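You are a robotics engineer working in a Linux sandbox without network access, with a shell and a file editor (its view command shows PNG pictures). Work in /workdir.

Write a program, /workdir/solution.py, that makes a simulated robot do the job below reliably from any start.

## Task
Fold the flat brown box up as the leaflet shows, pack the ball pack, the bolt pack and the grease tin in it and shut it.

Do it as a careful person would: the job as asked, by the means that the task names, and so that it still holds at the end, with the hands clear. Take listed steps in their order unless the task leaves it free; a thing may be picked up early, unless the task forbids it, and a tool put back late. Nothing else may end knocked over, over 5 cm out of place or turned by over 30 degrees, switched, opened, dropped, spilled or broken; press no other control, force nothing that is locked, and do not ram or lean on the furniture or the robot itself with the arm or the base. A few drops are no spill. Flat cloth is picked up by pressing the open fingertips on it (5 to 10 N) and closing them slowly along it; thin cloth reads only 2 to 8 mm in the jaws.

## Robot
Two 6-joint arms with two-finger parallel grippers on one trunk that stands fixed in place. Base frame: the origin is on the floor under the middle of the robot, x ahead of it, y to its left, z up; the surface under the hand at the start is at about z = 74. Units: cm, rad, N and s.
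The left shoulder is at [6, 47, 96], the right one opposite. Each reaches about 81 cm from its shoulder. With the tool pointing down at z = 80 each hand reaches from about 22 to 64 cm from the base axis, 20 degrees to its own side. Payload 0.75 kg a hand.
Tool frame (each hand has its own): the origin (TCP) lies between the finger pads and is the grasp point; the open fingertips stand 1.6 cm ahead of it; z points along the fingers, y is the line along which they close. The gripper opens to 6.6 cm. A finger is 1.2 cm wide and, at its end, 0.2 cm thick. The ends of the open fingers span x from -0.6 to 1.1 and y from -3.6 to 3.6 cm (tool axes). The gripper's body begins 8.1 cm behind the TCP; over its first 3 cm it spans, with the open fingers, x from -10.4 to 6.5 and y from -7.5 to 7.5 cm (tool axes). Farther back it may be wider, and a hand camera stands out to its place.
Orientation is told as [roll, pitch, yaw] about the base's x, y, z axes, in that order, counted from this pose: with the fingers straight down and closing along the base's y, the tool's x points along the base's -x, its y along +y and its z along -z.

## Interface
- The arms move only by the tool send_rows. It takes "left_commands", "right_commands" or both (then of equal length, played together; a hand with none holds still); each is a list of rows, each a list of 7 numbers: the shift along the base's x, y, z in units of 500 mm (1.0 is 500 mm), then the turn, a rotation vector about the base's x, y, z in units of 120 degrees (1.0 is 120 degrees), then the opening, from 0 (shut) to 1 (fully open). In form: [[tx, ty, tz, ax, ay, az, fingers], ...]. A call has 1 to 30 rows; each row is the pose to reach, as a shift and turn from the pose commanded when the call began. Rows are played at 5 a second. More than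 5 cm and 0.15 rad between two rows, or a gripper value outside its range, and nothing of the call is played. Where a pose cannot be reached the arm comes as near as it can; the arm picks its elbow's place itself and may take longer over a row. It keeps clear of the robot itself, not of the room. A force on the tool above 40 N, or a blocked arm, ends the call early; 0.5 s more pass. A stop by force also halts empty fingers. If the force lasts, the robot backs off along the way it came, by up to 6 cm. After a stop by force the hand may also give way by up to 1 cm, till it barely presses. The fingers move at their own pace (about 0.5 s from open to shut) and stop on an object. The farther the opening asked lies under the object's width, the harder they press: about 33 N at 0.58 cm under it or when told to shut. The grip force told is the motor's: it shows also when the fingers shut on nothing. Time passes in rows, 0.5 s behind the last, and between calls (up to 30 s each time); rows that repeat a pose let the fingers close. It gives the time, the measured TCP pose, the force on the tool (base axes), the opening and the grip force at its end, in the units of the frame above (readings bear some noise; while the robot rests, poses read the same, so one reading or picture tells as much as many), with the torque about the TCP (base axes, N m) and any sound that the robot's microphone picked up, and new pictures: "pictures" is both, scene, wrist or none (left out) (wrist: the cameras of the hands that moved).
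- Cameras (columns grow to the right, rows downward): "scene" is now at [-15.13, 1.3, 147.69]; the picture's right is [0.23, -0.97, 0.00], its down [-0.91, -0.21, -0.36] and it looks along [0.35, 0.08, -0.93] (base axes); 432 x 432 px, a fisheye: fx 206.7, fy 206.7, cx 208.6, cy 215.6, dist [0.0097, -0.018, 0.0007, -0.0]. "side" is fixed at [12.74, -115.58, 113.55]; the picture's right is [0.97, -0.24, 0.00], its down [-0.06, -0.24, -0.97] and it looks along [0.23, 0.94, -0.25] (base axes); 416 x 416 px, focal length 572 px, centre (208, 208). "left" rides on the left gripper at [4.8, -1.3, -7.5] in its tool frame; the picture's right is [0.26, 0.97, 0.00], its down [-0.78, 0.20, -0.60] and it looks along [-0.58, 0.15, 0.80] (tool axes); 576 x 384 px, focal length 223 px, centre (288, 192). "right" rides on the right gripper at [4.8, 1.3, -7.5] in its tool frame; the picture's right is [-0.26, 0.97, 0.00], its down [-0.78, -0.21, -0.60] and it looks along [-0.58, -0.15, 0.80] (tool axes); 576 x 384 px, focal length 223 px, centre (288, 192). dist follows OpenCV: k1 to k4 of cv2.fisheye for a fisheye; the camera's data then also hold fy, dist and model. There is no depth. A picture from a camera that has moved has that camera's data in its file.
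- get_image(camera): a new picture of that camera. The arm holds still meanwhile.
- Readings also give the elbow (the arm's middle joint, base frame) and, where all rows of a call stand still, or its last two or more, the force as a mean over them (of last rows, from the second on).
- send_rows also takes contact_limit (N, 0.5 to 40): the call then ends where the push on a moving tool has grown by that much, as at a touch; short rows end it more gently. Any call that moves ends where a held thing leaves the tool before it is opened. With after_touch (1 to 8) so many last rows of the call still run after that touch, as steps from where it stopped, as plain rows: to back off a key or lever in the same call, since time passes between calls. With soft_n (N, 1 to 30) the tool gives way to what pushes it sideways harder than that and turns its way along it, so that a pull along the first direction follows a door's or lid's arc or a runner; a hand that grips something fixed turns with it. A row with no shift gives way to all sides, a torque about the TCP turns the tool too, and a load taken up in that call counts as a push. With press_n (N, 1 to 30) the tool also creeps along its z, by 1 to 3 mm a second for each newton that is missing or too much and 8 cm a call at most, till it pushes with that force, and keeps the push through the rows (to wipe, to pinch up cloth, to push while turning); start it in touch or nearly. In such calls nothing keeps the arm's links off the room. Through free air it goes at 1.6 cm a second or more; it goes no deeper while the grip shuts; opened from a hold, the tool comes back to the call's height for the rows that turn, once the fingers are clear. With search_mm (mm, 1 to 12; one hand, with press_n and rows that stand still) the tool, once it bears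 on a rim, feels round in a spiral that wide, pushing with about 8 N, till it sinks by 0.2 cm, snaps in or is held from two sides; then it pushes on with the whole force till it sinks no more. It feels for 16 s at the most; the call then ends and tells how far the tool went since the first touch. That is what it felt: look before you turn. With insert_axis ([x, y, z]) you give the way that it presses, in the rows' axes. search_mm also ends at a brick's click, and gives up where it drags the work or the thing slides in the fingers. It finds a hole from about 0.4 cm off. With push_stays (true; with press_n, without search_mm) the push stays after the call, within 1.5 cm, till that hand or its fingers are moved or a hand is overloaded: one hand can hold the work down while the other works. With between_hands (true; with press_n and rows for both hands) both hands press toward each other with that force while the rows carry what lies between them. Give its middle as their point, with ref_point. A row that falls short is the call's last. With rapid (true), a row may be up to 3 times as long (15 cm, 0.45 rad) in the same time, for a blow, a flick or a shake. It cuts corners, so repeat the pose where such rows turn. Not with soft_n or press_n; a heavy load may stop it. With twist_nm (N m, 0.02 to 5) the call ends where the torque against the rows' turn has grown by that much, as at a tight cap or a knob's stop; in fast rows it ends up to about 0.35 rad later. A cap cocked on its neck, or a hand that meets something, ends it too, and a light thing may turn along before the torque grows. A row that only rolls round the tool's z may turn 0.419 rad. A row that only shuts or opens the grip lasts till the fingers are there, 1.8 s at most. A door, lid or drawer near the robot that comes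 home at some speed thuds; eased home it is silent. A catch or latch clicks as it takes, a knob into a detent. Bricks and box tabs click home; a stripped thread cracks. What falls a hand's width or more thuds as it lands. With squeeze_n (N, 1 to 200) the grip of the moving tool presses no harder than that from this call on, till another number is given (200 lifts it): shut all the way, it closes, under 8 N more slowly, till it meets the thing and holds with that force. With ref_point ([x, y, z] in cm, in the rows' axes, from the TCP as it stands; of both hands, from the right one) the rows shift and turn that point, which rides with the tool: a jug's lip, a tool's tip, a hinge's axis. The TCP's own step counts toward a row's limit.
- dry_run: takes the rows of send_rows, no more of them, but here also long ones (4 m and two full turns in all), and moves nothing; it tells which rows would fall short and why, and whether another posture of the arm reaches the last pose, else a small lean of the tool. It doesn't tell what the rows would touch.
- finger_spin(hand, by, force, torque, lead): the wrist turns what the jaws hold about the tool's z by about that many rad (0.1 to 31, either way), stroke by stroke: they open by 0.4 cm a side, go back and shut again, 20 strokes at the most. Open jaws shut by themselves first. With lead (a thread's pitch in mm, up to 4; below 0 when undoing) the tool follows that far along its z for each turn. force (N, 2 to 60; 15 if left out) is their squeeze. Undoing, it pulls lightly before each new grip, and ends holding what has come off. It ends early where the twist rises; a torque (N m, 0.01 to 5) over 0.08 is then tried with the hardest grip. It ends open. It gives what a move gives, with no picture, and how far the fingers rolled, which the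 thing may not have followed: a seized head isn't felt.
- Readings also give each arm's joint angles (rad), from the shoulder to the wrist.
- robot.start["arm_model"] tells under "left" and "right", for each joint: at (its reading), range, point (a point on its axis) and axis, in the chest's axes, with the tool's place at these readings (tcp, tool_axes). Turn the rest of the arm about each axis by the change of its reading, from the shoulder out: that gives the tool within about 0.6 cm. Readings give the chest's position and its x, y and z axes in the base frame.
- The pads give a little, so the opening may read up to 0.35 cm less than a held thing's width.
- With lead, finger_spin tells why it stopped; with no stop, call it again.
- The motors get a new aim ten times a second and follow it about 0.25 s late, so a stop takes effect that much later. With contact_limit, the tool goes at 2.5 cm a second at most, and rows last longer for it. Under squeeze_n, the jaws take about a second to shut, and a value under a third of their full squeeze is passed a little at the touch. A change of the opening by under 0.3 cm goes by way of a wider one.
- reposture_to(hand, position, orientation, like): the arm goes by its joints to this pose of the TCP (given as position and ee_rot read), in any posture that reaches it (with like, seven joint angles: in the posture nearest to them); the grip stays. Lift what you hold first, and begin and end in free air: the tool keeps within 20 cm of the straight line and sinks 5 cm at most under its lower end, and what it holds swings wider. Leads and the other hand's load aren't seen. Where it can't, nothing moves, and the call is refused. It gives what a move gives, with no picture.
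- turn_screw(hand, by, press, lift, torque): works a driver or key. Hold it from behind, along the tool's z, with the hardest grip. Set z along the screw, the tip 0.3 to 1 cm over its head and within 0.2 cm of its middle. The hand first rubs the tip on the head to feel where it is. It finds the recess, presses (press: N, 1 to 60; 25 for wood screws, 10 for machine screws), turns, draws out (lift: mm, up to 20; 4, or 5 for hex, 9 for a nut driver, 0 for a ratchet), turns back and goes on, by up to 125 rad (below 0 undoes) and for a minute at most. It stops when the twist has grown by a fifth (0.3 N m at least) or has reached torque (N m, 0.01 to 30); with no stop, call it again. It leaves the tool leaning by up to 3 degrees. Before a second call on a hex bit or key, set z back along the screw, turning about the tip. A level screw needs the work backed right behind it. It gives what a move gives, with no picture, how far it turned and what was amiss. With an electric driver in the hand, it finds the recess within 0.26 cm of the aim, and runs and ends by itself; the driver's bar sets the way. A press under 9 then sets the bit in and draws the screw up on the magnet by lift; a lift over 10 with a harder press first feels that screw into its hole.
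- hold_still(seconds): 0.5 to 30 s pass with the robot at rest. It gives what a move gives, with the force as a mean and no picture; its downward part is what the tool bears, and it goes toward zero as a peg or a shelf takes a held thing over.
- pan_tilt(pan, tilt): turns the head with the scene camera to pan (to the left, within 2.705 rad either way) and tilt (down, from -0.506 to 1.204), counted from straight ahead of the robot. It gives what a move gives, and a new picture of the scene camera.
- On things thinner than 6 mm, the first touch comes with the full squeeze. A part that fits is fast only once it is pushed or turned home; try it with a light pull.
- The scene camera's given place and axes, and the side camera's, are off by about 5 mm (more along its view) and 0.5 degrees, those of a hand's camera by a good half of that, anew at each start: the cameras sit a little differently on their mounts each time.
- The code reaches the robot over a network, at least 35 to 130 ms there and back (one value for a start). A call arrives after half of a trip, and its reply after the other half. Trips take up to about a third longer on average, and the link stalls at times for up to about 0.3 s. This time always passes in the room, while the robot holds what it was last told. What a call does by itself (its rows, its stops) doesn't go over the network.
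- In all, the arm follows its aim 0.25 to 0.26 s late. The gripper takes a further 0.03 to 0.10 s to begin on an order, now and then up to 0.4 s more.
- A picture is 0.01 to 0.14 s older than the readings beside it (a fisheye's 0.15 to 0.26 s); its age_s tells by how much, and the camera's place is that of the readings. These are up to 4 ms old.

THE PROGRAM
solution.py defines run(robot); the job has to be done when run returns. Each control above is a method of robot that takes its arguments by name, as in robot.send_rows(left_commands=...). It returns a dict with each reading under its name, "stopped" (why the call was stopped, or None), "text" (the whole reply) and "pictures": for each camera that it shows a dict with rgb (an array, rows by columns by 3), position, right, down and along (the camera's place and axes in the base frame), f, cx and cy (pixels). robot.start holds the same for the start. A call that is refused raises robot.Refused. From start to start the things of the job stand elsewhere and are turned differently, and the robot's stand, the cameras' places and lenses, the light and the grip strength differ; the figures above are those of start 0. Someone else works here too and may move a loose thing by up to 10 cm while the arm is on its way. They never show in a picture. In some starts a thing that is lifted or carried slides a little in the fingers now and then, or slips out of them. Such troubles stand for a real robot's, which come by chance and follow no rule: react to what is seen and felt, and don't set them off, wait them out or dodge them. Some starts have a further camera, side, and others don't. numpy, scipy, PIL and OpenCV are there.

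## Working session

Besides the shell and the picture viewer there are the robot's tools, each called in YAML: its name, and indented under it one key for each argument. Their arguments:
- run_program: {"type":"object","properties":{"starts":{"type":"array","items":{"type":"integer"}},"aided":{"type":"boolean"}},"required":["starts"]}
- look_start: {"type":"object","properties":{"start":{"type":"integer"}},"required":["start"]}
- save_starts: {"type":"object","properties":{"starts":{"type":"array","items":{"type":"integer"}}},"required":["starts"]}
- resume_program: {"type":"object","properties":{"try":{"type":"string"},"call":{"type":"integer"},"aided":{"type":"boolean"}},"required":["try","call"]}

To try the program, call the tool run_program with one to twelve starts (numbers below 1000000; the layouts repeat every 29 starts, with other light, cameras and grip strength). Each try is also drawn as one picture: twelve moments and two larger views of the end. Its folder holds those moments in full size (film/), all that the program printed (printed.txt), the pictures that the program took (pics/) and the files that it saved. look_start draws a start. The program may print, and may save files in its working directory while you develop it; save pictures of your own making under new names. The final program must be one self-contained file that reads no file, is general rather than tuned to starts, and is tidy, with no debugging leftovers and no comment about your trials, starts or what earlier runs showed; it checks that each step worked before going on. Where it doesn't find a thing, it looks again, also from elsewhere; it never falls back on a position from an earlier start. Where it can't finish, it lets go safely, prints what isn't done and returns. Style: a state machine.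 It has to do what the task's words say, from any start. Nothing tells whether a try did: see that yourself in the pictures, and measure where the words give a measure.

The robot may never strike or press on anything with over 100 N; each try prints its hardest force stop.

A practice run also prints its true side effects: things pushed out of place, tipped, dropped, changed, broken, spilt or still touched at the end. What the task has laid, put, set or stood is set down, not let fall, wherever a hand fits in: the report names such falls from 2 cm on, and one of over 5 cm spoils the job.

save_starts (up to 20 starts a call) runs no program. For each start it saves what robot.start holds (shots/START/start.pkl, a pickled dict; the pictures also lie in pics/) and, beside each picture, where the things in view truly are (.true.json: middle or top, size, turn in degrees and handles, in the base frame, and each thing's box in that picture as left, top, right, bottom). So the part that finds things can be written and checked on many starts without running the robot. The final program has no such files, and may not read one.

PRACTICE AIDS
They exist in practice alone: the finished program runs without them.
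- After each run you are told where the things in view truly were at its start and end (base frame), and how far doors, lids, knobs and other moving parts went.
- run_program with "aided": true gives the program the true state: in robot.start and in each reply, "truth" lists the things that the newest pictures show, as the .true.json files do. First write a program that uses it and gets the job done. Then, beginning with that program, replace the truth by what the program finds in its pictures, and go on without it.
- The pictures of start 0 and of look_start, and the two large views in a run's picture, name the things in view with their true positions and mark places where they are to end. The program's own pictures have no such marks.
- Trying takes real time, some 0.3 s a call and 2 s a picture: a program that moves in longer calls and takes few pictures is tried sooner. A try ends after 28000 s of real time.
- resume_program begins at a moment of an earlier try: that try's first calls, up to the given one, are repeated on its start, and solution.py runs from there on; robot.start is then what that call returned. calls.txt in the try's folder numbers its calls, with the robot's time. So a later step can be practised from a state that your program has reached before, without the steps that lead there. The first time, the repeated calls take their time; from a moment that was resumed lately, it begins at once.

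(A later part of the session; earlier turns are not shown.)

```bash
cd /workdir && cat src/d_rig.py src/f_job.py
```

```text
# ---------------------------------------------------------------- moving and looking

class Trouble(Exception):
    """A step did not go as planned."""


def hand_axes(yaw, toward_y=0, toward_x=0):
    """A hand pointing down, turned by yaw, with its body then leaning toward +y and +x (degrees)."""
    return turn(Y, toward_x) @ turn(X, -toward_y) @ turn(Z, yaw) @ TOOL_DOWN


def item_axes(yaw, lean):
    """A hand pointing down and turned by yaw, leaning about the line of its jaws toward its camera."""
    return turn(Z, yaw) @ hand_axes(0, 0, -lean)


def divide(moments, step, swing, settle=False):
    """Fills in between the moments, each a goal for every hand, so that no hand goes farther than a step or a swing."""
    filled = []
    for before, after in zip(moments, moments[1:]):
        count = int(np.ceil(max(max(np.linalg.norm(b.tip - a.tip) / step, np.linalg.norm(rotvec(b.rotation @ a.rotation.T)) / swing, 1e-3)
                                for a, b in zip(before, after))))
        filled += [[a.toward(b, (n + 1) / count) for a, b in zip(before, after)] for n in range(count)]
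        if settle and count > 2:
            filled.append(after)
    return filled


class Rig:
    """Both arms, the cameras and what is known of the box."""

    def __init__(self, robot):
        self.robot = robot
        self.arms = {hand: Arm(hand, robot.start) for hand in HANDS}
        self.box = Tracker(self.arms)

    def at(self, tip, rotation, width=OPEN, push=(0, 0, 0)):
        """A goal given in the box's frame."""
        axes = self.box.axes
        return Goal(self.box.origin + axes @ tip, axes @ rotation, width, axes @ push)

    def tip(self, hand):
        """Where a hand's fingertips are, in the box's frame."""
        return (self.arms[hand].true_tip()[0] - self.box.origin) @ self.box.axes

    def take(self, reply):
        for arm in self.arms.values():
            arm.read(reply)
        return reply

    def move(self, paths, step=3.5, rest=0, free=False, pictures="none", **options):
        """Plays each hand's list of goals, together. Free moves end in the air, where the arm's lag can be learnt."""
        arms = [self.arms[hand] for hand in paths]
        count = max(map(len, paths.values()))
        corners = [[path[min(k, len(path) - 1)] for path in paths.values()] for k in range(count)]
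        goals = divide([[arm.present() for arm in arms]] + corners, step, 0.125, free)
        aims = [[arm.aim(goal) for arm, goal in zip(arms, moment)] for moment in goals + goals[-1:] * rest]
        commands = divide([[arm.command for arm in arms]] + aims, 4.9, 0.147)
        length = len(commands)
        for first in range(0, length, 30):
            rows = {arm.name + "_commands": arm.rows(track) for arm, track in zip(arms, zip(*commands[first:first + 30]))}
            reply = self.take(self.robot.send_rows(**rows, **options, pictures=pictures if first + 30 >= length else "none"))
            if reply["stopped"]:
                for hand in paths:
                    self.arms[hand].restart()
                raise Trouble(reply["stopped"])
        if free:
            for hand in paths:
                self.arms[hand].learn()
        return reply

    def grip(self, hand, width):
        goal = self.arms[hand].present()
        self.move({hand: [Goal(goal.tip, goal.rotation, width, goal.push)]}, rest=2)

    def rise(self, *hands_and_height):
        """The hands stop pushing and go straight up."""
        *hands, height = hands_and_height
        starts = {hand: self.arms[hand].present() for hand in hands}
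        self.move({hand: [Goal(start.tip + up * Z, start.rotation, start.width) for up in (0, 0.7, height)] for hand, start in starts.items()},
                  rest=1, free=True)

    def wait(self, seconds):
        self.take(self.robot.hold_still(seconds=seconds))

    def view(self, camera):
        return View(camera, self.robot.get_image(camera=camera)["pictures"][camera], self.arms)

    def look(self, camera):
        """Brings what is known of the box up to date. Returns whether the picture agreed with it."""
        share, count = self.box.update(self.view(camera))
        return share >= 0.5 and count >= 20


# ---------------------------------------------------------------- the job

def finger(point, rotation, outward, width=OPEN):
    """Where the middle of the tips has to be so that the finger on the outward side has its lowest corner at this point."""
    across = rotation[:, 1] * np.sign(rotation[:, 1] @ outward)
    return point - across * width / 2 + Z * 0.52 * abs(rotation[2, 0])


def other(hand):
    return HANDS[hand == "left"]


def require(condition, otherwise):
    if not condition:
        raise Trouble(otherwise)


class Hinge:
    """A panel that lies flat, the place on its crease where a hand works, and how that hand is held."""

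    def __init__(self, rig, hand, point, out, width, rotation):
        self.rig, self.hand, self.point, self.out, self.width, self.rotation = rig, hand, vec(*point, 0), out, width, rotation

    def at(self, reach, height, inward=0, down=0):
        """The outer finger, so far out from the crease and so high, pushing inward and down."""
        tip = finger(self.point + reach * self.out + height * Z, self.rotation, self.out)
        return self.rig.at(tip, self.rotation, OPEN, -inward * self.out - down * Z)

    def arc(self, degrees, radius, squeeze=0, lift=0, drop=0):
        """The outer finger on the panel at that angle, pushing toward the crease and round it."""
        (reach, height), (cos, sin) = polar(radius, degrees), polar(1, degrees)
        return self.at(reach, height - drop, squeeze * cos + lift * sin, squeeze * sin - lift * cos)


class Job:
    def __init__(self, robot):
        self.robot, self.rig = robot, Rig(robot)
        self.box, self.arms = self.rig.box, self.rig.arms
        self.items, self.table = things_to_pack(), None

    # -------------------------------------------------------- finding things

    def park(self, *hands):
        self.rig.move({hand: [Goal(vec(36, 34 * self.arms[hand].side - 4, 96), hand_axes(-45 * self.arms[hand].side), OPEN)]
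                       for hand in hands}, rest=1, free=True)

    def survey(self):
        rig = self.rig
        self.park(*HANDS)
        scene = View("scene", self.robot.pan_tilt(pan=-0.1, tilt=1.0)["pictures"]["scene"], self.arms)
        require(self.box.search(scene, np.arange(-180, 180, 4)) > 0.4, "the flat box doesn't show")
        self.box.update(scene)
        for n, (left, right) in enumerate((((-2, 17, 16), (0, -16, 16)), ((-3, 11, 8), (5, -12, 8)))):
            rig.move({"left": [rig.at(left, hand_axes(-90 * n, 10 + 15 * n))], "right": [rig.at(right, hand_axes(-90 * n, -15 * n))]}, rest=1, free=True)
            for hand in HANDS:
                view = rig.view(hand)
                if n == 0:
                    self.box.find_mount(view)
                self.box.update(view)
        self.table = Table(self.box.camera(scene)[0])

    def find_items(self, items):
        """Looks over the table from one place after another till all of them have shown."""
        missing = list(items)
        for x, y, yaw in ((42, 28, -90), (42, 15, -90), (30, 22, 0), (44, 22, 0), (36, 36, -90), (50, 30, -45), (36, 5, -45)):
            self.rig.move({"left": [Goal(vec(x, y, TABLE + 21), hand_axes(yaw, 15 * (y < 10)), 0)]}, rest=1, free=True)
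            camera = self.box.camera(self.rig.view("left"))[0]
            missing = [item for item in missing if not item.find(camera, (45, 20), 27)]
            if not missing:
                return
        raise Trouble(f"the {missing[0].name} doesn't show")

    # -------------------------------------------------------- moving the things to pack

    def grip_for(self, item):
        """The left hand's yaw and lean for a thing, and whether it then grips the long way."""
        options = []
        for yaw in np.arange(-90, 1, 15) if item.round else (item.yaw + 125 + vec(0, 90)) % 180 - 125:
            lengthwise = not item.round and abs((yaw - item.yaw + 45) % 180 - 45) > 45
            for lean in range(0, 40, 5):
                reach = self.arms["left"].reach(item.centre, item_axes(yaw, lean))
                options.append((20 * max(reach - 57.5, 0) + lean + 30 * lengthwise + abs(yaw + 90) / 50, yaw, lean, lengthwise))
        return min(options)[1:]

    def pick(self, item):
        """Grips a thing where it is seen from close above. Returns the hand's yaw and lean, and whether it grips the long way."""
        rig, arm = self.rig, self.arms["left"]
        for _ in range(5):
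            aimed, (yaw, lean, lengthwise) = item.centre, self.grip_for(item)
            rotation = item_axes(yaw, lean)
            rig.move({"left": [Goal(aimed + height * Z, rotation, OPEN) for height in (9, 4.5)]}, rest=1, free=True)
            if not item.find(self.box.camera(rig.view("left"))[0], aimed, 6):
                self.find_items([item])
                continue
            twist = 0 if item.round else (item.yaw - yaw + 90 * lengthwise + 90) % 180 - 90
            if np.linalg.norm(item.centre - aimed) > 1 or abs(twist) > 12:
                continue
            rotation = item_axes(yaw + twist, lean)
            rig.move({"left": [Goal(item.centre + height * Z, rotation, OPEN) for height in (2.8, GRIP_HEIGHT)]}, step=1.2, rest=1)
            if arm.true_tip()[0][2] < TABLE + 1.4:
                rig.grip("left", 0)
                if abs(arm.width - item.size[int(not lengthwise)] + 0.15) < 0.5:
                    return yaw + twist, lean, lengthwise
                rig.grip("left", OPEN)
            rig.rise("left", 5)
        raise Trouble(f"the {item.name} couldn't be gripped")

    def carry(self, item, place, rotation, height):
        """Takes what the left hand grips to that place, at that height, and sets it down."""
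        rig, arm = self.rig, self.arms["left"]
        start, held = arm.present(), arm.width
        over = vec(*place[:2], TABLE + GRIP_HEIGHT + height)
        rig.move({"left": [Goal(vec(*start.tip[:2], over[2]), start.rotation, 0), Goal(over, rotation, 0)]}, step=2, rest=1, free=True)
        require(abs(arm.width - held) < 1, f"the {item.name} slipped")
        rig.move({"left": [Goal(place + (GRIP_HEIGHT + above) * Z, rotation, 0, -down * Z) for above, down in ((1, 0), (0, 0), (0, 3))]}, step=1, rest=1)
        rig.grip("left", min(held + 1.4, OPEN))
        rig.rise("left", height + 2)
        item.centre = place

    def set_aside(self, item, free_from):
        """Moves a thing to the nearest bare spot that lies to the left of that line."""
        yaw, lean, lengthwise = self.pick(item)
        spots = self.table.bare_spots(4.2)
        gaps = np.min([np.linalg.norm(spots - near.centre, axis=1) for near in self.items if near is not item], 0)
        cost = np.linalg.norm(spots - item.centre, axis=1) + 20 * (np.maximum(free_from - spots[:, 1], 0) + np.maximum(8.5 - gaps, 0)
                                                                  + np.maximum(spots[:, 0] - 54, 0))
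        self.carry(item, spots[cost.argmin()], item_axes(0 if lengthwise else -90, lean), 3.5)
        item.yaw = 90.0

    def make_room(self):
        for _ in range(4):
            self.find_items(self.items)
            in_way = [item for item in self.items if item.centre[1] < INNER_END + 6.5 and item.centre[0] < self.work_place()[0] + 19]
            if not in_way:
                return
            for item in sorted(in_way, key=lambda item: -item.centre[1]):
                self.set_aside(item, INNER_END + 8)
        raise Trouble("the things to pack are still in the way")

    # -------------------------------------------------------- holding and sliding the card

    def work_place(self):
        """Where the near side's edge lies either well on the table or well over its edge."""
        return vec(39.7 if self.table.near > 27.2 else max(39.7, self.table.near + 15.8), -5.5, TABLE)

    def bearing(self, hand, down, sideways=(0, 0, 0)):
        """The hand stays where it is and pushes so."""
        goal = self.arms[hand].present()
        return Goal(goal.tip, goal.rotation, goal.width, self.box.axes @ sideways - down * Z)

    def pin(self, spots, force):
        """Pins the card to the table with both open fingertips of each hand; a spot is x, y and the hand's lean."""
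        def over(heights, parts):
            return {hand: [self.rig.at((x, y, CARD + 0.52 * abs(np.sin(np.radians(lean))) + height), hand_axes(-90, lean), OPEN, -part * force * Z)
                           for height, part in zip(heights, parts)] for hand, (x, y, lean) in spots.items()}

        self.rig.move(over((8.5, 1.5), (0, 0)), rest=1, free=True)
        self.box.loosen(0.3, 1)
        for hand in spots:
            self.rig.look(hand)
        self.rig.move(over((0.7, 0, 0, 0), (0, 0, 0.4, 1)), step=0.8)

    def slide(self, spots, place):
        """Slides the card under the fingertips till it lies square at that place."""
        rig = self.rig
        for _ in range(4):
            offset, yaw = place - self.box.origin, np.degrees(self.box.x[2])
            if abs(offset[0]) < 0.7 and abs(offset[1]) < 1.3 and (abs(yaw) < 3 or len(spots) == 1):
                return
            self.pin(spots, 8)
            origin, starts, paths = self.box.origin, {hand: self.arms[hand].present() for hand in spots}, {}
            for hand, start in starts.items():
                turns = [turn(Z, -part * yaw * (len(spots) > 1)) for part in (0, 0.25, 0.5, 0.75, 1)]
                tips = [origin + k / 4 * offset + rotation @ (start.tip - origin) for k, rotation in enumerate(turns)]
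                drag = start.push + 2.5 * unit(tips[-1] - tips[0])
                paths[hand] = [Goal(tip, rotation @ start.rotation, OPEN, drag) for tip, rotation in zip(tips, turns)]
            rig.move(paths, step=1.2, rest=1)
            self.box.x[Tracker.PLACE] = *place[:2], np.radians(yaw * (len(spots) == 1))
            self.box.loosen(1.2, 4)
            rig.rise(*spots, 8)
            require(sum(rig.look(camera) for camera in (*spots, "scene")) > 1, "the box was lost from sight")
        raise Trouble("the box doesn't slide into place")

    def square_up(self):
        self.slide({"left": (0, 10, 25), "right": (0, -20, -10)}, self.work_place())

    # -------------------------------------------------------- folding

    def pry(self, hinge, squeeze, lifts):
        """Sets a fingertip on the table beside a panel, presses it against the edge and lifts along these goals."""
        rig, hand, holder, edge = self.rig, hinge.hand, other(hinge.hand), hinge.width
        rig.move({hand: [hinge.at(edge + 0.8, 3), hinge.at(edge + 0.6, 1.2)]}, step=1.5, rest=1, free=True)
        self.box.loosen(0.3, 1)
        rig.look(hand)
        path = [hinge.at(edge + 0.55, 0.3), hinge.at(edge + 0.55, 0, 0, 2), hinge.at(edge + 0.55, 0, 0, 5), hinge.at(edge + 0.5, 0, 4, 4),
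                hinge.at(edge, 0, 5, 4), hinge.at(edge, 0, squeeze + 2, 5), hinge.at(edge, 0, squeeze, 0)]
        plain, braced = self.bearing(holder, 22), self.bearing(holder, 22, 0.5 * squeeze * hinge.out)
        rig.move({hand: path + lifts, holder: [plain] * 5 + [braced]}, step=0.6, pictures=PICS)

    def fold_over(self, crease, hinge, peak, seconds, stiffness=1.0):
        """Folds a flat panel over to the peak angle, so that it springs back to about upright."""
        rig, hand, holder, edge = self.rig, hinge.hand, other(hinge.hand), hinge.width
        self.pry(hinge, 12, [hinge.arc(degrees, edge, 12, stiffness * (2 + degrees / 7)) for degrees in (4, 10, 18, 27, 35)])
        rig.move({hand: [hinge.arc(33, edge, 4, 2), hinge.at(edge + 0.8, 3.5)], holder: [self.bearing(holder, 22)]}, step=0.8)
        self.box.expect(crease, 9, 4)
        self.pry(hinge, 7, [hinge.arc(degrees, edge, squeeze, stiffness * (2 + degrees / 20), 0.7)
                            for degrees, squeeze in ((14, 7), (28, 7), (43, 5), (58, 2))])
        radius, angles = edge - 1.2, np.linspace(90, peak, 4)
        rig.move({hand: [hinge.arc(degrees, radius, 0, stiffness * degrees / 22, -CARD) for degrees in angles], holder: [self.bearing(holder, 22)]},
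                 step=1.2, rest=1, pictures=PICS)
        rig.wait(seconds)
        rig.move({hand: [hinge.arc(degrees, radius, drop=-CARD) for degrees in angles[-2::-1]] + [hinge.at(2, radius), hinge.at(4, 9)]},
                 step=1.5, rest=1, free=True)
        view = rig.view(hand)
        share = self.box.favours(view, {crease: 80}, {crease: 12})
        log("favours", share)
        self.box.expect(crease, *((80, 6) if share > 0.65 else (12, 8)))
        self.box.loosen(0.3, 1)
        self.box.update(view)
        require(share > 0.65, f"the {crease} isn't up")

    def raise_side(self, s):
        hinge = Hinge(self.rig, "right", (s * SIDE_X, -5.5), s * X, WALL, hand_axes(-90, -16 - 4 * s, 7 * s))
        self.rig.move({"right": [self.rig.at((4 * s, -14, 9), hinge.rotation), hinge.at(WALL + 0.8, 8)]})
        self.pin({"left": (-2.5 * s, 0.2, 33)}, 22)
        self.fold_over(END_NAMES[s] + " side", hinge, 134, 10)
        self.rig.rise("left", 8)

    def fold_ear(self, hand, s):
        """Pinches an ear from above and turns it well past square about its crease."""
        rig, end = self.rig, self.arms[hand].side
        side, ear = END_NAMES[s] + " side", END_NAMES[s] + (" front ear" if end > 0 else " back ear")

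        def on_ear(wall, fold, width, height=3.4):
            tilt, swing = turn(Y, s * (90 - wall)), turn(Z, s * end * fold)
            return rig.at(vec(s * SIDE_X, end * SIDE_Y, CARD / 2) + tilt @ swing @ vec(0, end * 3.6, height),
                          tilt @ swing @ hand_axes(-90 * s * end), width)

        rig.move({hand: [on_ear(self.box.angle(side), self.box.angle(ear), 4, height) for height in (9, 6.5)]}, rest=1, free=True)
        self.box.loosen(0.3, 1)
        rig.look(hand)
        wall, fold = self.box.angle(side), self.box.angle(ear)
        rig.move({hand: [on_ear(wall, fold, 4)]}, step=1.2, rest=1, free=True)
        rig.grip(hand, 0)
        rig.move({hand: [on_ear(wall + part * (86 - wall), fold + part * (145 - fold), 0) for part in np.linspace(0.1, 1, 10)]}, rest=1, pictures=PICS)
        rig.wait(3)
        rig.move({hand: [on_ear(86 + part * (wall - 86), 145 - 65 * part, 0) for part in np.linspace(0.2, 1, 5)]})
        rig.grip(hand, 2.5)
        rig.move({hand: [on_ear(wall, 80, 2.5, 9)]}, rest=1, free=True, pictures=PICS)
        self.box.expect(ear, 78, 6)

    def roll_front(self):
        rig, box = self.rig, self.box
        hinge = Hinge(rig, "left", (0, 13.8), Y, INNER_END - 13.8, hand_axes(0, 10))
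        edge = hinge.width
        rig.move({"left": [rig.at((0, 14, 10), hinge.rotation), hinge.at(edge + 0.8, 8)]})
        self.pin({"right": (0, -3.3, -10)}, 22)
        self.pry(hinge, 12, [hinge.arc(degrees, edge, 12, 1 + degrees / 10) for degrees in (4, 10, 18, 27, 35)])
        rig.move({"left": [hinge.arc(33, edge, 4, 2), hinge.at(edge + 0.8, 3.5)], "right": [self.bearing("right", 22)]}, step=0.8, pictures=PICS)
        box.expect("wall top", 4, 2)
        box.expect("inner wall", 4, 2)
        self.pry(hinge, 7, [hinge.arc(degrees, edge, squeeze, 2, 0.7) for degrees, squeeze in ((14, 7), (28, 6), (43, 4), (58, 2))])
        rig.move({"left": [hinge.at(0.8, 5.6, 2), hinge.at(-1, 6.6, 2)], "right": [self.bearing("right", 22)]}, step=1, rest=1, pictures=PICS)
        rig.move({"left": [hinge.at(2.5, 5), hinge.at(5.5, 4), hinge.at(5.5, 9)]}, step=1.5, rest=1, free=True, pictures=PICS)

    def roll2(self):
        rig, box = self.rig, self.box

        def chain(front, over):
            return {"front wall": front, "wall top": over / 2, "inner wall": over / 2}

        def upper(front, over):
            return box.point("inner wall", vec(0, 17.5, -CARD / 2), chain(front, over))

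        def lower(front, height):
            return box.point("front wall", vec(0, END_Y + height, -CARD / 2), chain(front, 0))

        def leaning(tip, lean, width, push=0):
            rotation = hand_axes(0, lean)
            return rig.at(tip + rotation[:, 1] * width / 2, rotation, width, -push * Y)

        def spanning(high, low, closer=0):
            lean = np.degrees(np.arctan2(high[2] - low[2], low[1] - high[1]))
            return rig.at((high + low) / 2, hand_axes(0, lean), max(np.linalg.norm(high - low) - closer, 0))

        rig.move({"left": [leaning(vec(0, 20, 9), 45, 0), leaning(vec(0, 20, 3.2), 45, 0), leaning(vec(0, 18.6, 3.1), 45, 0)]}, step=2, rest=1, free=True, pictures=PICS)
        rig.move({"left": [leaning(vec(0, 17.2, 3.3), 45, 0), leaning(vec(0, 15.05, 6), 48, 0, 1), leaning(upper(48, 45), 55, 2.5, 2)]}, step=1, rest=1, pictures=PICS)
        rig.move({"left": [leaning(upper(60, 62), 60, 4.8, 2), spanning(upper(75, 75), lower(75, 3.2))]}, step=1, rest=1, pictures=PICS)
        rig.move({"left": [spanning(upper(90, 90), lower(90, 3)), spanning(upper(90, 112), lower(90, 2.7))]}, step=1, rest=1, pictures=PICS)
        eased = self.bearing("right", 0)
        rig.move({"right": [eased, rig.at((0, -3.3, 7.5), hand_axes(-90, -10)), rig.at((0, -14, 10), hand_axes(-90, -10))]}, free=True, pictures=PICS)
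        rig.move({"left": [spanning(upper(90, 135), lower(90, 2.4)), spanning(upper(90, 160), lower(90, 2.1))]}, step=1, rest=1, pictures=PICS)
        rig.move({"left": [rig.at((0, 7.8, 2), hand_axes(0), width) for width in (1, 0)]}, step=1, rest=3, pictures=PICS)
        rig.grip("left", 2.5)
        rig.move({"left": [rig.at((0, 7.8, 10), hand_axes(0), 2.5)]}, rest=1, free=True, pictures=PICS)
```

```bash
cd /workdir && cat src/c_track.py src/e_items.py
```

```text
# ---------------------------------------------------------------- seeing the box

class Camera:
    """A picture with its camera's place."""

    def __init__(self, picture):
        self.picture = picture
        self.eye = vec(*picture["position"])
        self.axes = np.column_stack([picture[key] for key in ("right", "down", "along")])
        self.f = picture["f"]

    def move(self, pivot, rotation, shift):
        self.eye, self.axes = pivot + rotation @ (self.eye - pivot) + shift, rotation @ self.axes

    def project(self, points):
        """Pixel columns and rows, counted from the middle of the first pixel."""
        local, p = (points - self.eye) @ self.axes, self.picture
        if p.get("model") == "fisheye":
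            radius = np.maximum(np.hypot(local[..., 0], local[..., 1]), 1e-9)
            angle = np.arctan2(radius, local[..., 2])
            scale = angle * np.polyval([*p["dist"][::-1], 1], angle ** 2) / radius
        else:
            scale = 1 / np.maximum(local[..., 2], 0.05)
        return local[..., :2] * scale[..., None] * (p["f"], p.get("fy", p["f"])) + (p["cx"] - 0.5, p["cy"] - 0.5)

    def plan_view(self, xs, ys, height):
        """The picture as it would look from above on a level plane; rows go with x, columns with y."""
        points = np.stack(np.broadcast_arrays(xs[:, None], ys[None], height), -1)
        pixels = self.project(points).astype(np.float32)
        return cv2.remap(self.picture["rgb"], pixels[..., 0], pixels[..., 1], cv2.INTER_LINEAR)


def brownness(rgb):
    rgb = rgb.astype(np.float32) + 10
    return np.log(rgb[..., 0] / rgb[..., 2])


class View:
    """A picture's feature maps, with the state of the arms when it was taken."""

    def __init__(self, name, picture, arms):
        self.name, self.picture = name, picture
        smooth = cv2.GaussianBlur(picture["rgb"].astype(np.float32), (0, 0), 0.6)
        self.brown, self.light = brownness(smooth), np.log(smooth.mean(2) + 10)
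        self.covered = np.zeros(self.brown.shape, np.uint8)
        self.blockers = np.vstack([arm.spheres() for hand, arm in arms.items() if hand != name])
        if name in arms:
            arm = self.arm = arms[name]
            self.q, self.width = arm.q, arm.width
            self.cover_fingers()

    def cover_fingers(self):
        camera = Camera(self.picture)
        point, rotation = self.arm.forward(self.q)[:2]
        for s in (-1, 1):
            corners = vec(*[(x, s * (self.width / 2 + y), z) for x, y, z in FINGER])
            hull = cv2.convexHull(np.clip(camera.project(point + corners @ rotation.T), -3000, 3000).astype(np.int32))
            cv2.fillConvexPoly(self.covered, hull, 1)
        self.covered = cv2.dilate(self.covered, np.ones((15, 15), np.uint8))

    def shows(self, camera, points):
        """Which points lie in the picture with no arm before them."""
        distance = np.linalg.norm(points - camera.eye, axis=1, keepdims=True)
        balls = self.blockers[:, :3] - camera.eye
        ahead = (points - camera.eye) / distance @ balls.T
        along = np.clip(ahead, 0, distance)
        clear = ((balls ** 2).sum(1) - 2 * along * ahead + along ** 2 > self.blockers[:, 3] ** 2).all(1)
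        pixels = camera.project(points)
        return clear & ((pixels > 2) & (pixels < vec(*self.brown.shape[::-1]) - 3)).all(1)

    def profiles(self, image, pixels, normals, offsets, order=1, outside=np.nan):
        at = pixels[:, None] + offsets[None, :, None] * normals[:, None]
        return map_coordinates(image, [at[..., 1], at[..., 0]], order=order, cval=outside)

    def steps(self, image, pixels, normals, reach):
        """How much the image falls across each normal, at offsets within the reach; NaN where it is covered."""
        offsets = np.arange(-reach - 1.5, reach + 1.6, 0.5)
        values = self.profiles(image, pixels, normals, offsets)
        values[self.profiles(self.covered, pixels, normals, offsets, 0, 1) > 0] = np.nan
        return values[:, :-6] - values[:, 6:], offsets[3:-3]


FINGER = [(x, y, z) for z, xs, ys in ((1.55, (-0.15, 0.9), (0, 0.15)), (-3.0, (-2.2, 2.2), (0.3, 2.35)),
                                      (-4.7, (-2.9, 2.9), (0.4, 2.7))) for x in xs for y in ys]
FINGER_EDGES = [((0.88, 0, 1.55), (-0.12, 0, 1.55)), ((-0.12, 0, 1.55), (-0.72, 0.1, 0.05)),
                ((0.88, 0.1, 1.55), (1.18, 0.83, 0.05))]


def peaks(strength, offsets):
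    """The place and height of each profile's highest peak."""
    strength = np.nan_to_num(strength)
    best, height = strength.argmax(1), strength.max(1)
    near = np.abs(np.arange(len(offsets)) - best[:, None]) < 5
    weight = np.clip(strength - 0.5 * height[:, None], 0, None) * near
    inside = (best > 0) & (best < len(offsets) - 1)
    return (weight * offsets).sum(1) / np.maximum(weight.sum(1), 1e-9), height * inside


class Tracker:
    """Kalman filter over the box's place and creases and the errors of the arms and cameras."""

    PLACE, ANGLES, SCENE, JITTER = slice(0, 3), slice(3, 17), slice(17, 23), slice(47, 53)
    JOINTS = {"left": slice(23, 29), "right": slice(35, 41)}
    STRETCH = {"left": slice(29, 32), "right": slice(41, 44)}
    MOUNT = {"left": slice(32, 35), "right": slice(44, 47)}

    def __init__(self, arms):
        self.arms = arms
        self.x = np.zeros(53)
        self.x[0] = 40
        self.half_brown = {}  # for each camera, the shade between card and table
        arm = [0.02, 0.015, 0.015, 0.05, 0.04, 0.04] + [0.15, 0.15, 0.4] + [0.3] * 3
        self.cov = np.diag(np.square([2, 2, 0.1] + [0.002] * 14 + [0.5] * 3 + [0.01] * 3 + 2 * arm + [0.1] * 6))

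    @property
    def origin(self):
        return vec(self.x[0], self.x[1], TABLE)

    @property
    def axes(self):
        return spin(Z, self.x[2])

    def angle(self, crease):
        return np.degrees(self.x[3 + CREASES.index(crease)])

    def poses(self, supposed=()):
        """The panels' poses, with some creases supposed to stand at other angles."""
        angles = [np.radians(supposed[name]) if name in supposed else angle for name, angle in zip(CREASES, self.x[self.ANGLES])]
        return panel_poses(self.x[self.PLACE], angles)

    def point(self, panel, flat, supposed=()):
        """Where a point of the flat blank is, in the box's frame."""
        rotations, shifts = self.poses(supposed)
        return (rotations[NAMES.index(panel)] @ flat + shifts[NAMES.index(panel)] - self.origin) @ self.axes

    def reset(self, index, value, spread):
        self.x[index] = value
        self.cov[index, :] = self.cov[:, index] = 0
        self.cov[index, index] = spread ** 2

    def expect(self, crease, degrees, spread):
        self.reset(3 + CREASES.index(crease), np.radians(degrees), np.radians(spread))

    def loosen(self, shift, degrees):
        """The box may have moved by about that much."""
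        self.cov[self.PLACE, self.PLACE] += np.diag(np.square([shift, shift, np.radians(degrees)]))

    def camera(self, view):
        """The view's camera at its true place, and the twist (about the origin) that each state gives it."""
        camera, x = Camera(view.picture), self.x
        twists = np.zeros((len(x), 6))

        def free(part, pivot):
            camera.move(pivot, matrix(x[part][3:]), x[part][:3])
            twists[part] = np.block([[np.eye(3), np.zeros((3, 3))], [np.cross(pivot, np.eye(3)), np.eye(3)]])

        if view.name == "scene":
            free(self.SCENE, camera.eye)
            return camera, twists
        hand = view.name
        read, read_axes = view.arm.forward(view.q)[:2]
        true, axes, jacobian, joints = view.arm.forward(view.q + x[self.JOINTS[hand]])
        camera.move(read, axes @ read_axes.T, true - read + axes @ (x[self.STRETCH[hand]] + x[self.MOUNT[hand]]))
        twists[self.JOINTS[hand]] = np.c_[np.cross(joints, jacobian[3:].T), jacobian[3:].T]
        twists[self.STRETCH[hand], :3] = twists[self.MOUNT[hand], :3] = axes.T
        free(self.JITTER, true)
        return camera, twists

    def edges(self, view, camera, poses):
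        """The card's edges that the camera can see: points, panels, pixels, outward normals, and whether card lies behind."""
        rotations, shifts = poses[0][EDGE_PANELS], poses[1][EDGE_PANELS]
        points = np.einsum("nij,nj->ni", rotations, EDGE_POINTS) + shifts
        outward, face = np.einsum("nij,nj->ni", rotations, EDGE_NORMALS), rotations[:, :, 2]
        distance = np.linalg.norm(points - camera.eye, axis=1, keepdims=True)
        sight = (points - camera.eye) / distance
        across = unit(np.cross(np.cross(face, outward), sight))
        across *= np.sign((across * outward).sum(1, keepdims=True))
        seen = np.abs((face * sight).sum(1)) > 0.12
        seen &= first_card(poses, camera.eye, points - 0.05 * outward) > 1 - 0.5 / distance[:, 0]
        points = points + face * np.sign((across * face).sum(1, keepdims=True)) * CARD / 2
        beyond = first_card(poses, camera.eye, points + across * np.maximum(3 * distance / camera.f, 0.3))
        seen &= beyond > 1 + 1.0 / distance[:, 0]
        seen &= view.shows(camera, points)
        pixels = camera.project(points)
        tangent = camera.project(points + 0.05 * np.cross(face, outward)) - pixels
        normals = unit(tangent[:, ::-1] * (1, -1))
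        normals *= np.sign((normals * (camera.project(points + 0.05 * across) - pixels)).sum(1, keepdims=True))
        return points[seen], EDGE_PANELS[seen], pixels[seen], normals[seen], np.isfinite(beyond[seen])

    def sensitivity(self, camera, twists, poses, points, panels, normals):
        """Pixels that each edge point moves along its normal, per unit of each state."""
        pixels = camera.project(points)
        slope = np.stack([((camera.project(points + 0.01 * e) - pixels) * normals).sum(1) / 0.01 for e in np.eye(3)], 1)
        twists = -twists
        twists[0, :3], twists[1, :3], twists[2] = X, Y, np.r_[np.cross(self.origin, Z), Z]
        for k, name in enumerate(CREASES, 1):
            axis, point = poses[0][k] @ PANELS[name][2], poses[0][k] @ vec(*PANELS[name][1], 0) + poses[1][k]
            twists[2 + k] = np.r_[np.cross(point, axis), axis]
        rates = np.c_[slope, np.cross(points, slope)] @ twists.T
        rates[:, self.ANGLES] *= CARRIES[panels]
        return rates, np.linalg.norm(slope, axis=1)

    def update(self, view):
        """Fits the model to the card's outline. Returns the share of the expected outline that was found, and its count."""
        for k, spread in zip(range(47, 53), [0.1] * 3 + [0.005] * 3):
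            self.reset(k, 0, spread)
        prior, precision = self.x.copy(), np.linalg.inv(self.cov)
        cov, share, count = self.cov, 0.0, 0
        for shrink in (1, 0.7, 0.45, 0.3, 0.18, 0.1, 0, 0):
            (camera, twists), poses = self.camera(view), self.poses()
            points, panels, pixels, normals, on_card = self.edges(view, camera, poses)
            points, panels, pixels, normals = (a[~on_card] for a in (points, panels, pixels, normals))
            if len(points) < 10:
                break
            rates, scale = self.sensitivity(camera, twists, poses, points, panels, normals)
            reach = np.clip(3 * shrink * np.sqrt(((rates @ self.cov) * rates).sum(1)), 2 + 0.2 * scale, 45)
            steps, offsets = view.steps(view.brown, pixels, normals, np.ceil(reach.max()))
            shown = np.isfinite(steps[:, len(offsets) // 2])
            miss, height = peaks(steps * np.clip(1.5 - np.abs(offsets) / reach[:, None], 0, 1), offsets)
            found = shown & (height > 0.12)
            noise = np.hypot(0.5, 0.12 * scale)
            tolerance = np.maximum(noise, reach / 4)
            state = self.x
            for _ in range(5):
                residual = miss - rates @ (state - self.x)
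                weight = found / (1 + (residual / tolerance) ** 2) ** 2 / (2 * np.hypot(noise, shrink * reach / 4)) ** 2
                cov = np.linalg.inv(precision + rates.T @ (weight[:, None] * rates))
                state = prior + cov @ rates.T @ (weight * (miss + rates @ (self.x - prior)))
            self.x = state
            count = int((found & (np.abs(residual) < 2 * noise)).sum())
            share = count / max(shown.sum(), 1)
        if share < 0.5 or count < 20:
            self.x = prior
        else:
            self.cov = (cov + cov.T) / 2
            self.half_brown[view.name] = np.median(view.profiles(view.brown, pixels + miss[:, None] * normals, normals, np.zeros(1))[found])
        for hand, arm in self.arms.items():
            arm.offsets, arm.stretch = self.x[self.JOINTS[hand]].copy(), self.x[self.STRETCH[hand]].copy()
        return share, count

    def favours(self, view, first, second):
        """Of the places where two sets of crease angles would look different, the share that looks like the first."""
        camera, guesses = self.camera(view)[0], [self.poses(first), self.poses(second)]
        panels = FACE_PANELS[CARRIES[FACE_PANELS][:, [CREASES.index(name) for name in {**first, **second}]].any(1)]
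        points = np.vstack([np.einsum("nij,nj->ni", rotations[panels], FACE_POINTS[np.isin(FACE_PANELS, panels)]) + shifts[panels]
                            for rotations, shifts in guesses])
        points = points[view.shows(camera, points)]
        columns, rows = np.round(camera.project(points)).astype(int).T
        card = [np.isfinite(first_card(poses, camera.eye, points)) for poses in guesses]
        telling = (card[0] != card[1]) & (view.covered[rows, columns] == 0)
        agrees = (view.brown[rows, columns] > self.half_brown[view.name]) == card[0]
        return (agrees[telling].sum() + 3) / (telling.sum() + 6)

    def find_mount(self, view):
        """Finds how a hand's camera sits on its mount from where the open fingertips show."""
        point, rotation = view.arm.forward(view.q)[:2]
        ends = vec(*[[(x, s * (view.width / 2 + y), z) for x, y, z in edge] for s in (-1, 1) for edge in FINGER_EDGES])
        parts = np.linspace(0.2, 0.8, 7)[:, None, None]
        points = (ends[:, 0] + parts * (ends[:, 1] - ends[:, 0])).reshape(-1, 3)
        tangents = np.tile(ends[:, 1] - ends[:, 0], (len(parts), 1))
        middles = np.c_[np.full(len(points), 0.3), np.sign(points[:, 1]) * (view.width / 2 + 0.4), np.zeros(len(points))]
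        camera, shift = Camera(view.picture), np.zeros(3)

        def pixels(local):
            return camera.project(point + (local - shift) @ rotation.T)

        for reach in (14, 8, 4, 3):
            at = pixels(points)
            normals = unit((pixels(points + 0.05 * tangents) - at)[:, ::-1] * (1, -1))
            normals *= np.sign((normals * (at - pixels(middles))).sum(1, keepdims=True))
            offsets = np.arange(-reach - 1, reach + 1.1, 0.5)
            values = np.exp(view.profiles(view.light, at, normals, offsets))
            miss, height = peaks(values[:, 4:] - values[:, :-4], offsets[2:-2])
            rates = np.stack([((pixels(points - 0.01 * e) - at) * normals).sum(1) / 0.01 for e in np.eye(3)], 1)
            step = np.zeros(3)
            for _ in range(5):
                weight = (height > 15) / (1 + ((miss - rates @ step) / (reach / 3)) ** 2)
                step = np.linalg.solve(rates.T @ (weight[:, None] * rates) + 10 * np.eye(3), rates.T @ (weight * miss) - 10 * shift)
            shift = shift + step
        if np.mean((height > 15) & (np.abs(miss) < 1.5)) < 0.6:
            return False
        for k, value in enumerate(shift):
            self.reset(self.MOUNT[view.name].start + k, value, 0.05)
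        return True

    def search(self, view, turns):
        """Searches the table for the box's shape, turned by these angles. Returns how well it matches, from 0 to 1."""
        cell, span = 0.5, 36
        camera = self.camera(view)[0]
        xs, ys = np.arange(25 - span, 60 + span, cell), np.arange(-35 - span, 20 + span, cell)
        plan = camera.plan_view(xs, ys, TABLE + CARD)
        brown = brownness(plan)
        table = (xs[:, None] > 25) & (xs[:, None] < 65) & (np.abs(ys + 10) < 40) & (plan.max(2) > 70)
        low, high = np.percentile(brown[table], (25, 94))
        evidence = np.clip((brown - (low + high) / 2) / (high - low + 1e-6) * 4, -1, 1) * (plan.max(2) > 70) * (xs[:, None] > 23)
        best = (-1, None)
        for yaw in self.x[2] + np.radians(turns):
            shape = np.zeros((int(2 * span / cell) + 1,) * 2, np.float32)
            for rotation, shift, outline in zip(*panel_poses((*self.x[:2], yaw), self.x[self.ANGLES]), OUTLINES):
                rays = outline @ rotation.T + shift - camera.eye
                shadow = camera.eye + rays * (TABLE + CARD / 2 - camera.eye[2]) / rays[:, 2:]
                cv2.fillConvexPoly(shape, np.round(((shadow - self.origin)[:, 1::-1] + span) / cell).astype(np.int32), 1)
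            shape = 2 * shape - cv2.dilate(shape, np.ones((9, 9), np.uint8))
            _, score, _, (column, row) = cv2.minMaxLoc(cv2.matchTemplate(evidence.astype(np.float32), shape, cv2.TM_CCORR))
            score /= np.abs(shape).sum()
            if score > best[0]:
                best = (score, (xs[row] + span, ys[column] + span, yaw))
        self.x[self.PLACE] = best[1]
        self.loosen(1.0, 3)
        return best[0]


# ---------------------------------------------------------------- seeing the table and the things to pack

ITEM_HEIGHT, GRIP_HEIGHT = 2.0, 0.6


class Item:
    """A thing to pack: its top is a rim of one colour round a white label."""

    def __init__(self, name, tint, size, label, berth):
        self.name, self.tint, self.size, self.label, self.berth = name, tint, vec(*size), vec(*label), vec(*berth, CARD)
        self.round = size[0] == size[1]
        self.centre, self.yaw = None, 0.0

    def template(self, cell, yaw):
        """Weights that reward colour on the rim and punish it on the label and round the thing."""
        steps = np.arange(-int(5 / cell), int(5 / cell) + 1) * cell
        local = np.stack(np.meshgrid(steps, steps, indexing="ij"), -1) @ turn(Z, yaw)[:2, :2]

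        def beyond(size):
            return np.linalg.norm(local, axis=-1) - size[0] / 2 if self.round else (np.abs(local) - size / 2).max(-1)

        label, body = beyond(self.label), beyond(self.size)
        parts = ((label > 0) & (body < 0), 1), ((label < 0) & (label > -1), -1), ((body > 1.0) & (body < 2.0), -0.9)
        return sum(weight * part / part.sum() for part, weight in parts).astype(np.float32)

    def find(self, camera, middle, span, floor=0.0):
        """Searches a square of the table, or of the box's floor. Returns whether the thing shows there."""
        cell = 0.15 if span > 10 else 0.1
        xs, ys = (middle[k] + np.arange(-span - 5, span + 5, cell) for k in (0, 1))
        plan = camera.plan_view(xs, ys, TABLE + floor + ITEM_HEIGHT).astype(np.float32)
        logs = np.log(plan + 25)
        table = (plan.max(2) > 70) & (brownness(plan) < 0.3)
        if table.any():
            logs -= np.median(logs[table], 0)
        colour = np.clip(self.tint(*np.moveaxis(logs, 2, 0)), 0, None) * (plan.max(2) > 35)
        evidence = np.tanh(colour / 0.25).astype(np.float32)
        best = enough = 0.19
        for yaw in [0] if self.round else np.arange(-90, 90, 4):
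            template = self.template(cell, yaw)
            _, score, _, (column, row) = cv2.minMaxLoc(cv2.matchTemplate(evidence, template, cv2.TM_CCORR))
            if score > best:
                best, self.yaw = score, float(yaw)
                self.centre = vec(xs[row + len(template) // 2], ys[column + len(template) // 2], TABLE + floor)
        return best > enough


def things_to_pack():
    return [Item("ball pack", lambda r, g, b: np.minimum(b - g, (b - r) / 2), (5.4, 3.8), (4.65, 3.1), (-3.2, 2.2)),
            Item("bolt pack", lambda r, g, b: g - np.maximum(r, b), (5.6, 3.4), (4.85, 2.75), (3.2, 2.2)),
            Item("grease tin", lambda r, g, b: (r - g - 1.5 * np.abs(g - b)) / 2, (5.4, 5.4), (3.8, 3.8), (0, -3.9))]


class Table:
    """The table's near and left edges, and where it is bare, from a picture of the scene."""

    CELL = 0.4

    def __init__(self, camera):
        self.xs, self.ys = np.arange(14, 70, self.CELL), np.arange(-2, 56, self.CELL)
        plan = cv2.GaussianBlur(camera.plan_view(self.xs, self.ys, TABLE).astype(np.float32), (0, 0), 0.8)
        plan /= np.median(plan[(self.xs > 33) & (self.xs < 58)][:, (self.ys > 18) & (self.ys < 32)])
        along_x, along_y = (np.abs(np.roll(plan, 2, k) - np.roll(plan, -2, k)).max(2) for k in (0, 1))
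        self.left = self.first_edge(self.ys, np.percentile(along_y[(self.xs > 33) & (self.xs < 58)], 40, 0), self.ys > 25)
        stretch = (self.ys > self.left - 24) & (self.ys < self.left - 2)
        self.near = self.first_edge(self.xs[::-1], np.percentile(along_x[:, stretch], 40, 1)[::-1], self.xs[::-1] < 38)
        self.room = cv2.distanceTransform((np.hypot(along_x, along_y) < 0.25).astype(np.uint8), cv2.DIST_L2, 5) * self.CELL

    @staticmethod
    def first_edge(places, steps, allowed):
        for k in np.flatnonzero(allowed[:-4]):
            if steps[k] > 0.07 and steps[k] == steps[k:k + 4].max():
                return places[k]
        raise Trouble("an edge of the table doesn't show")

    def bare_spots(self, radius):
        """Points of the table that have nothing within that radius."""
        x, y = np.meshgrid(self.xs, self.ys, indexing="ij")
        bare = (self.room > radius) & (x > self.near + radius) & (y < self.left - radius)
        return np.c_[x[bare], y[bare], np.full(bare.sum(), TABLE)]
```

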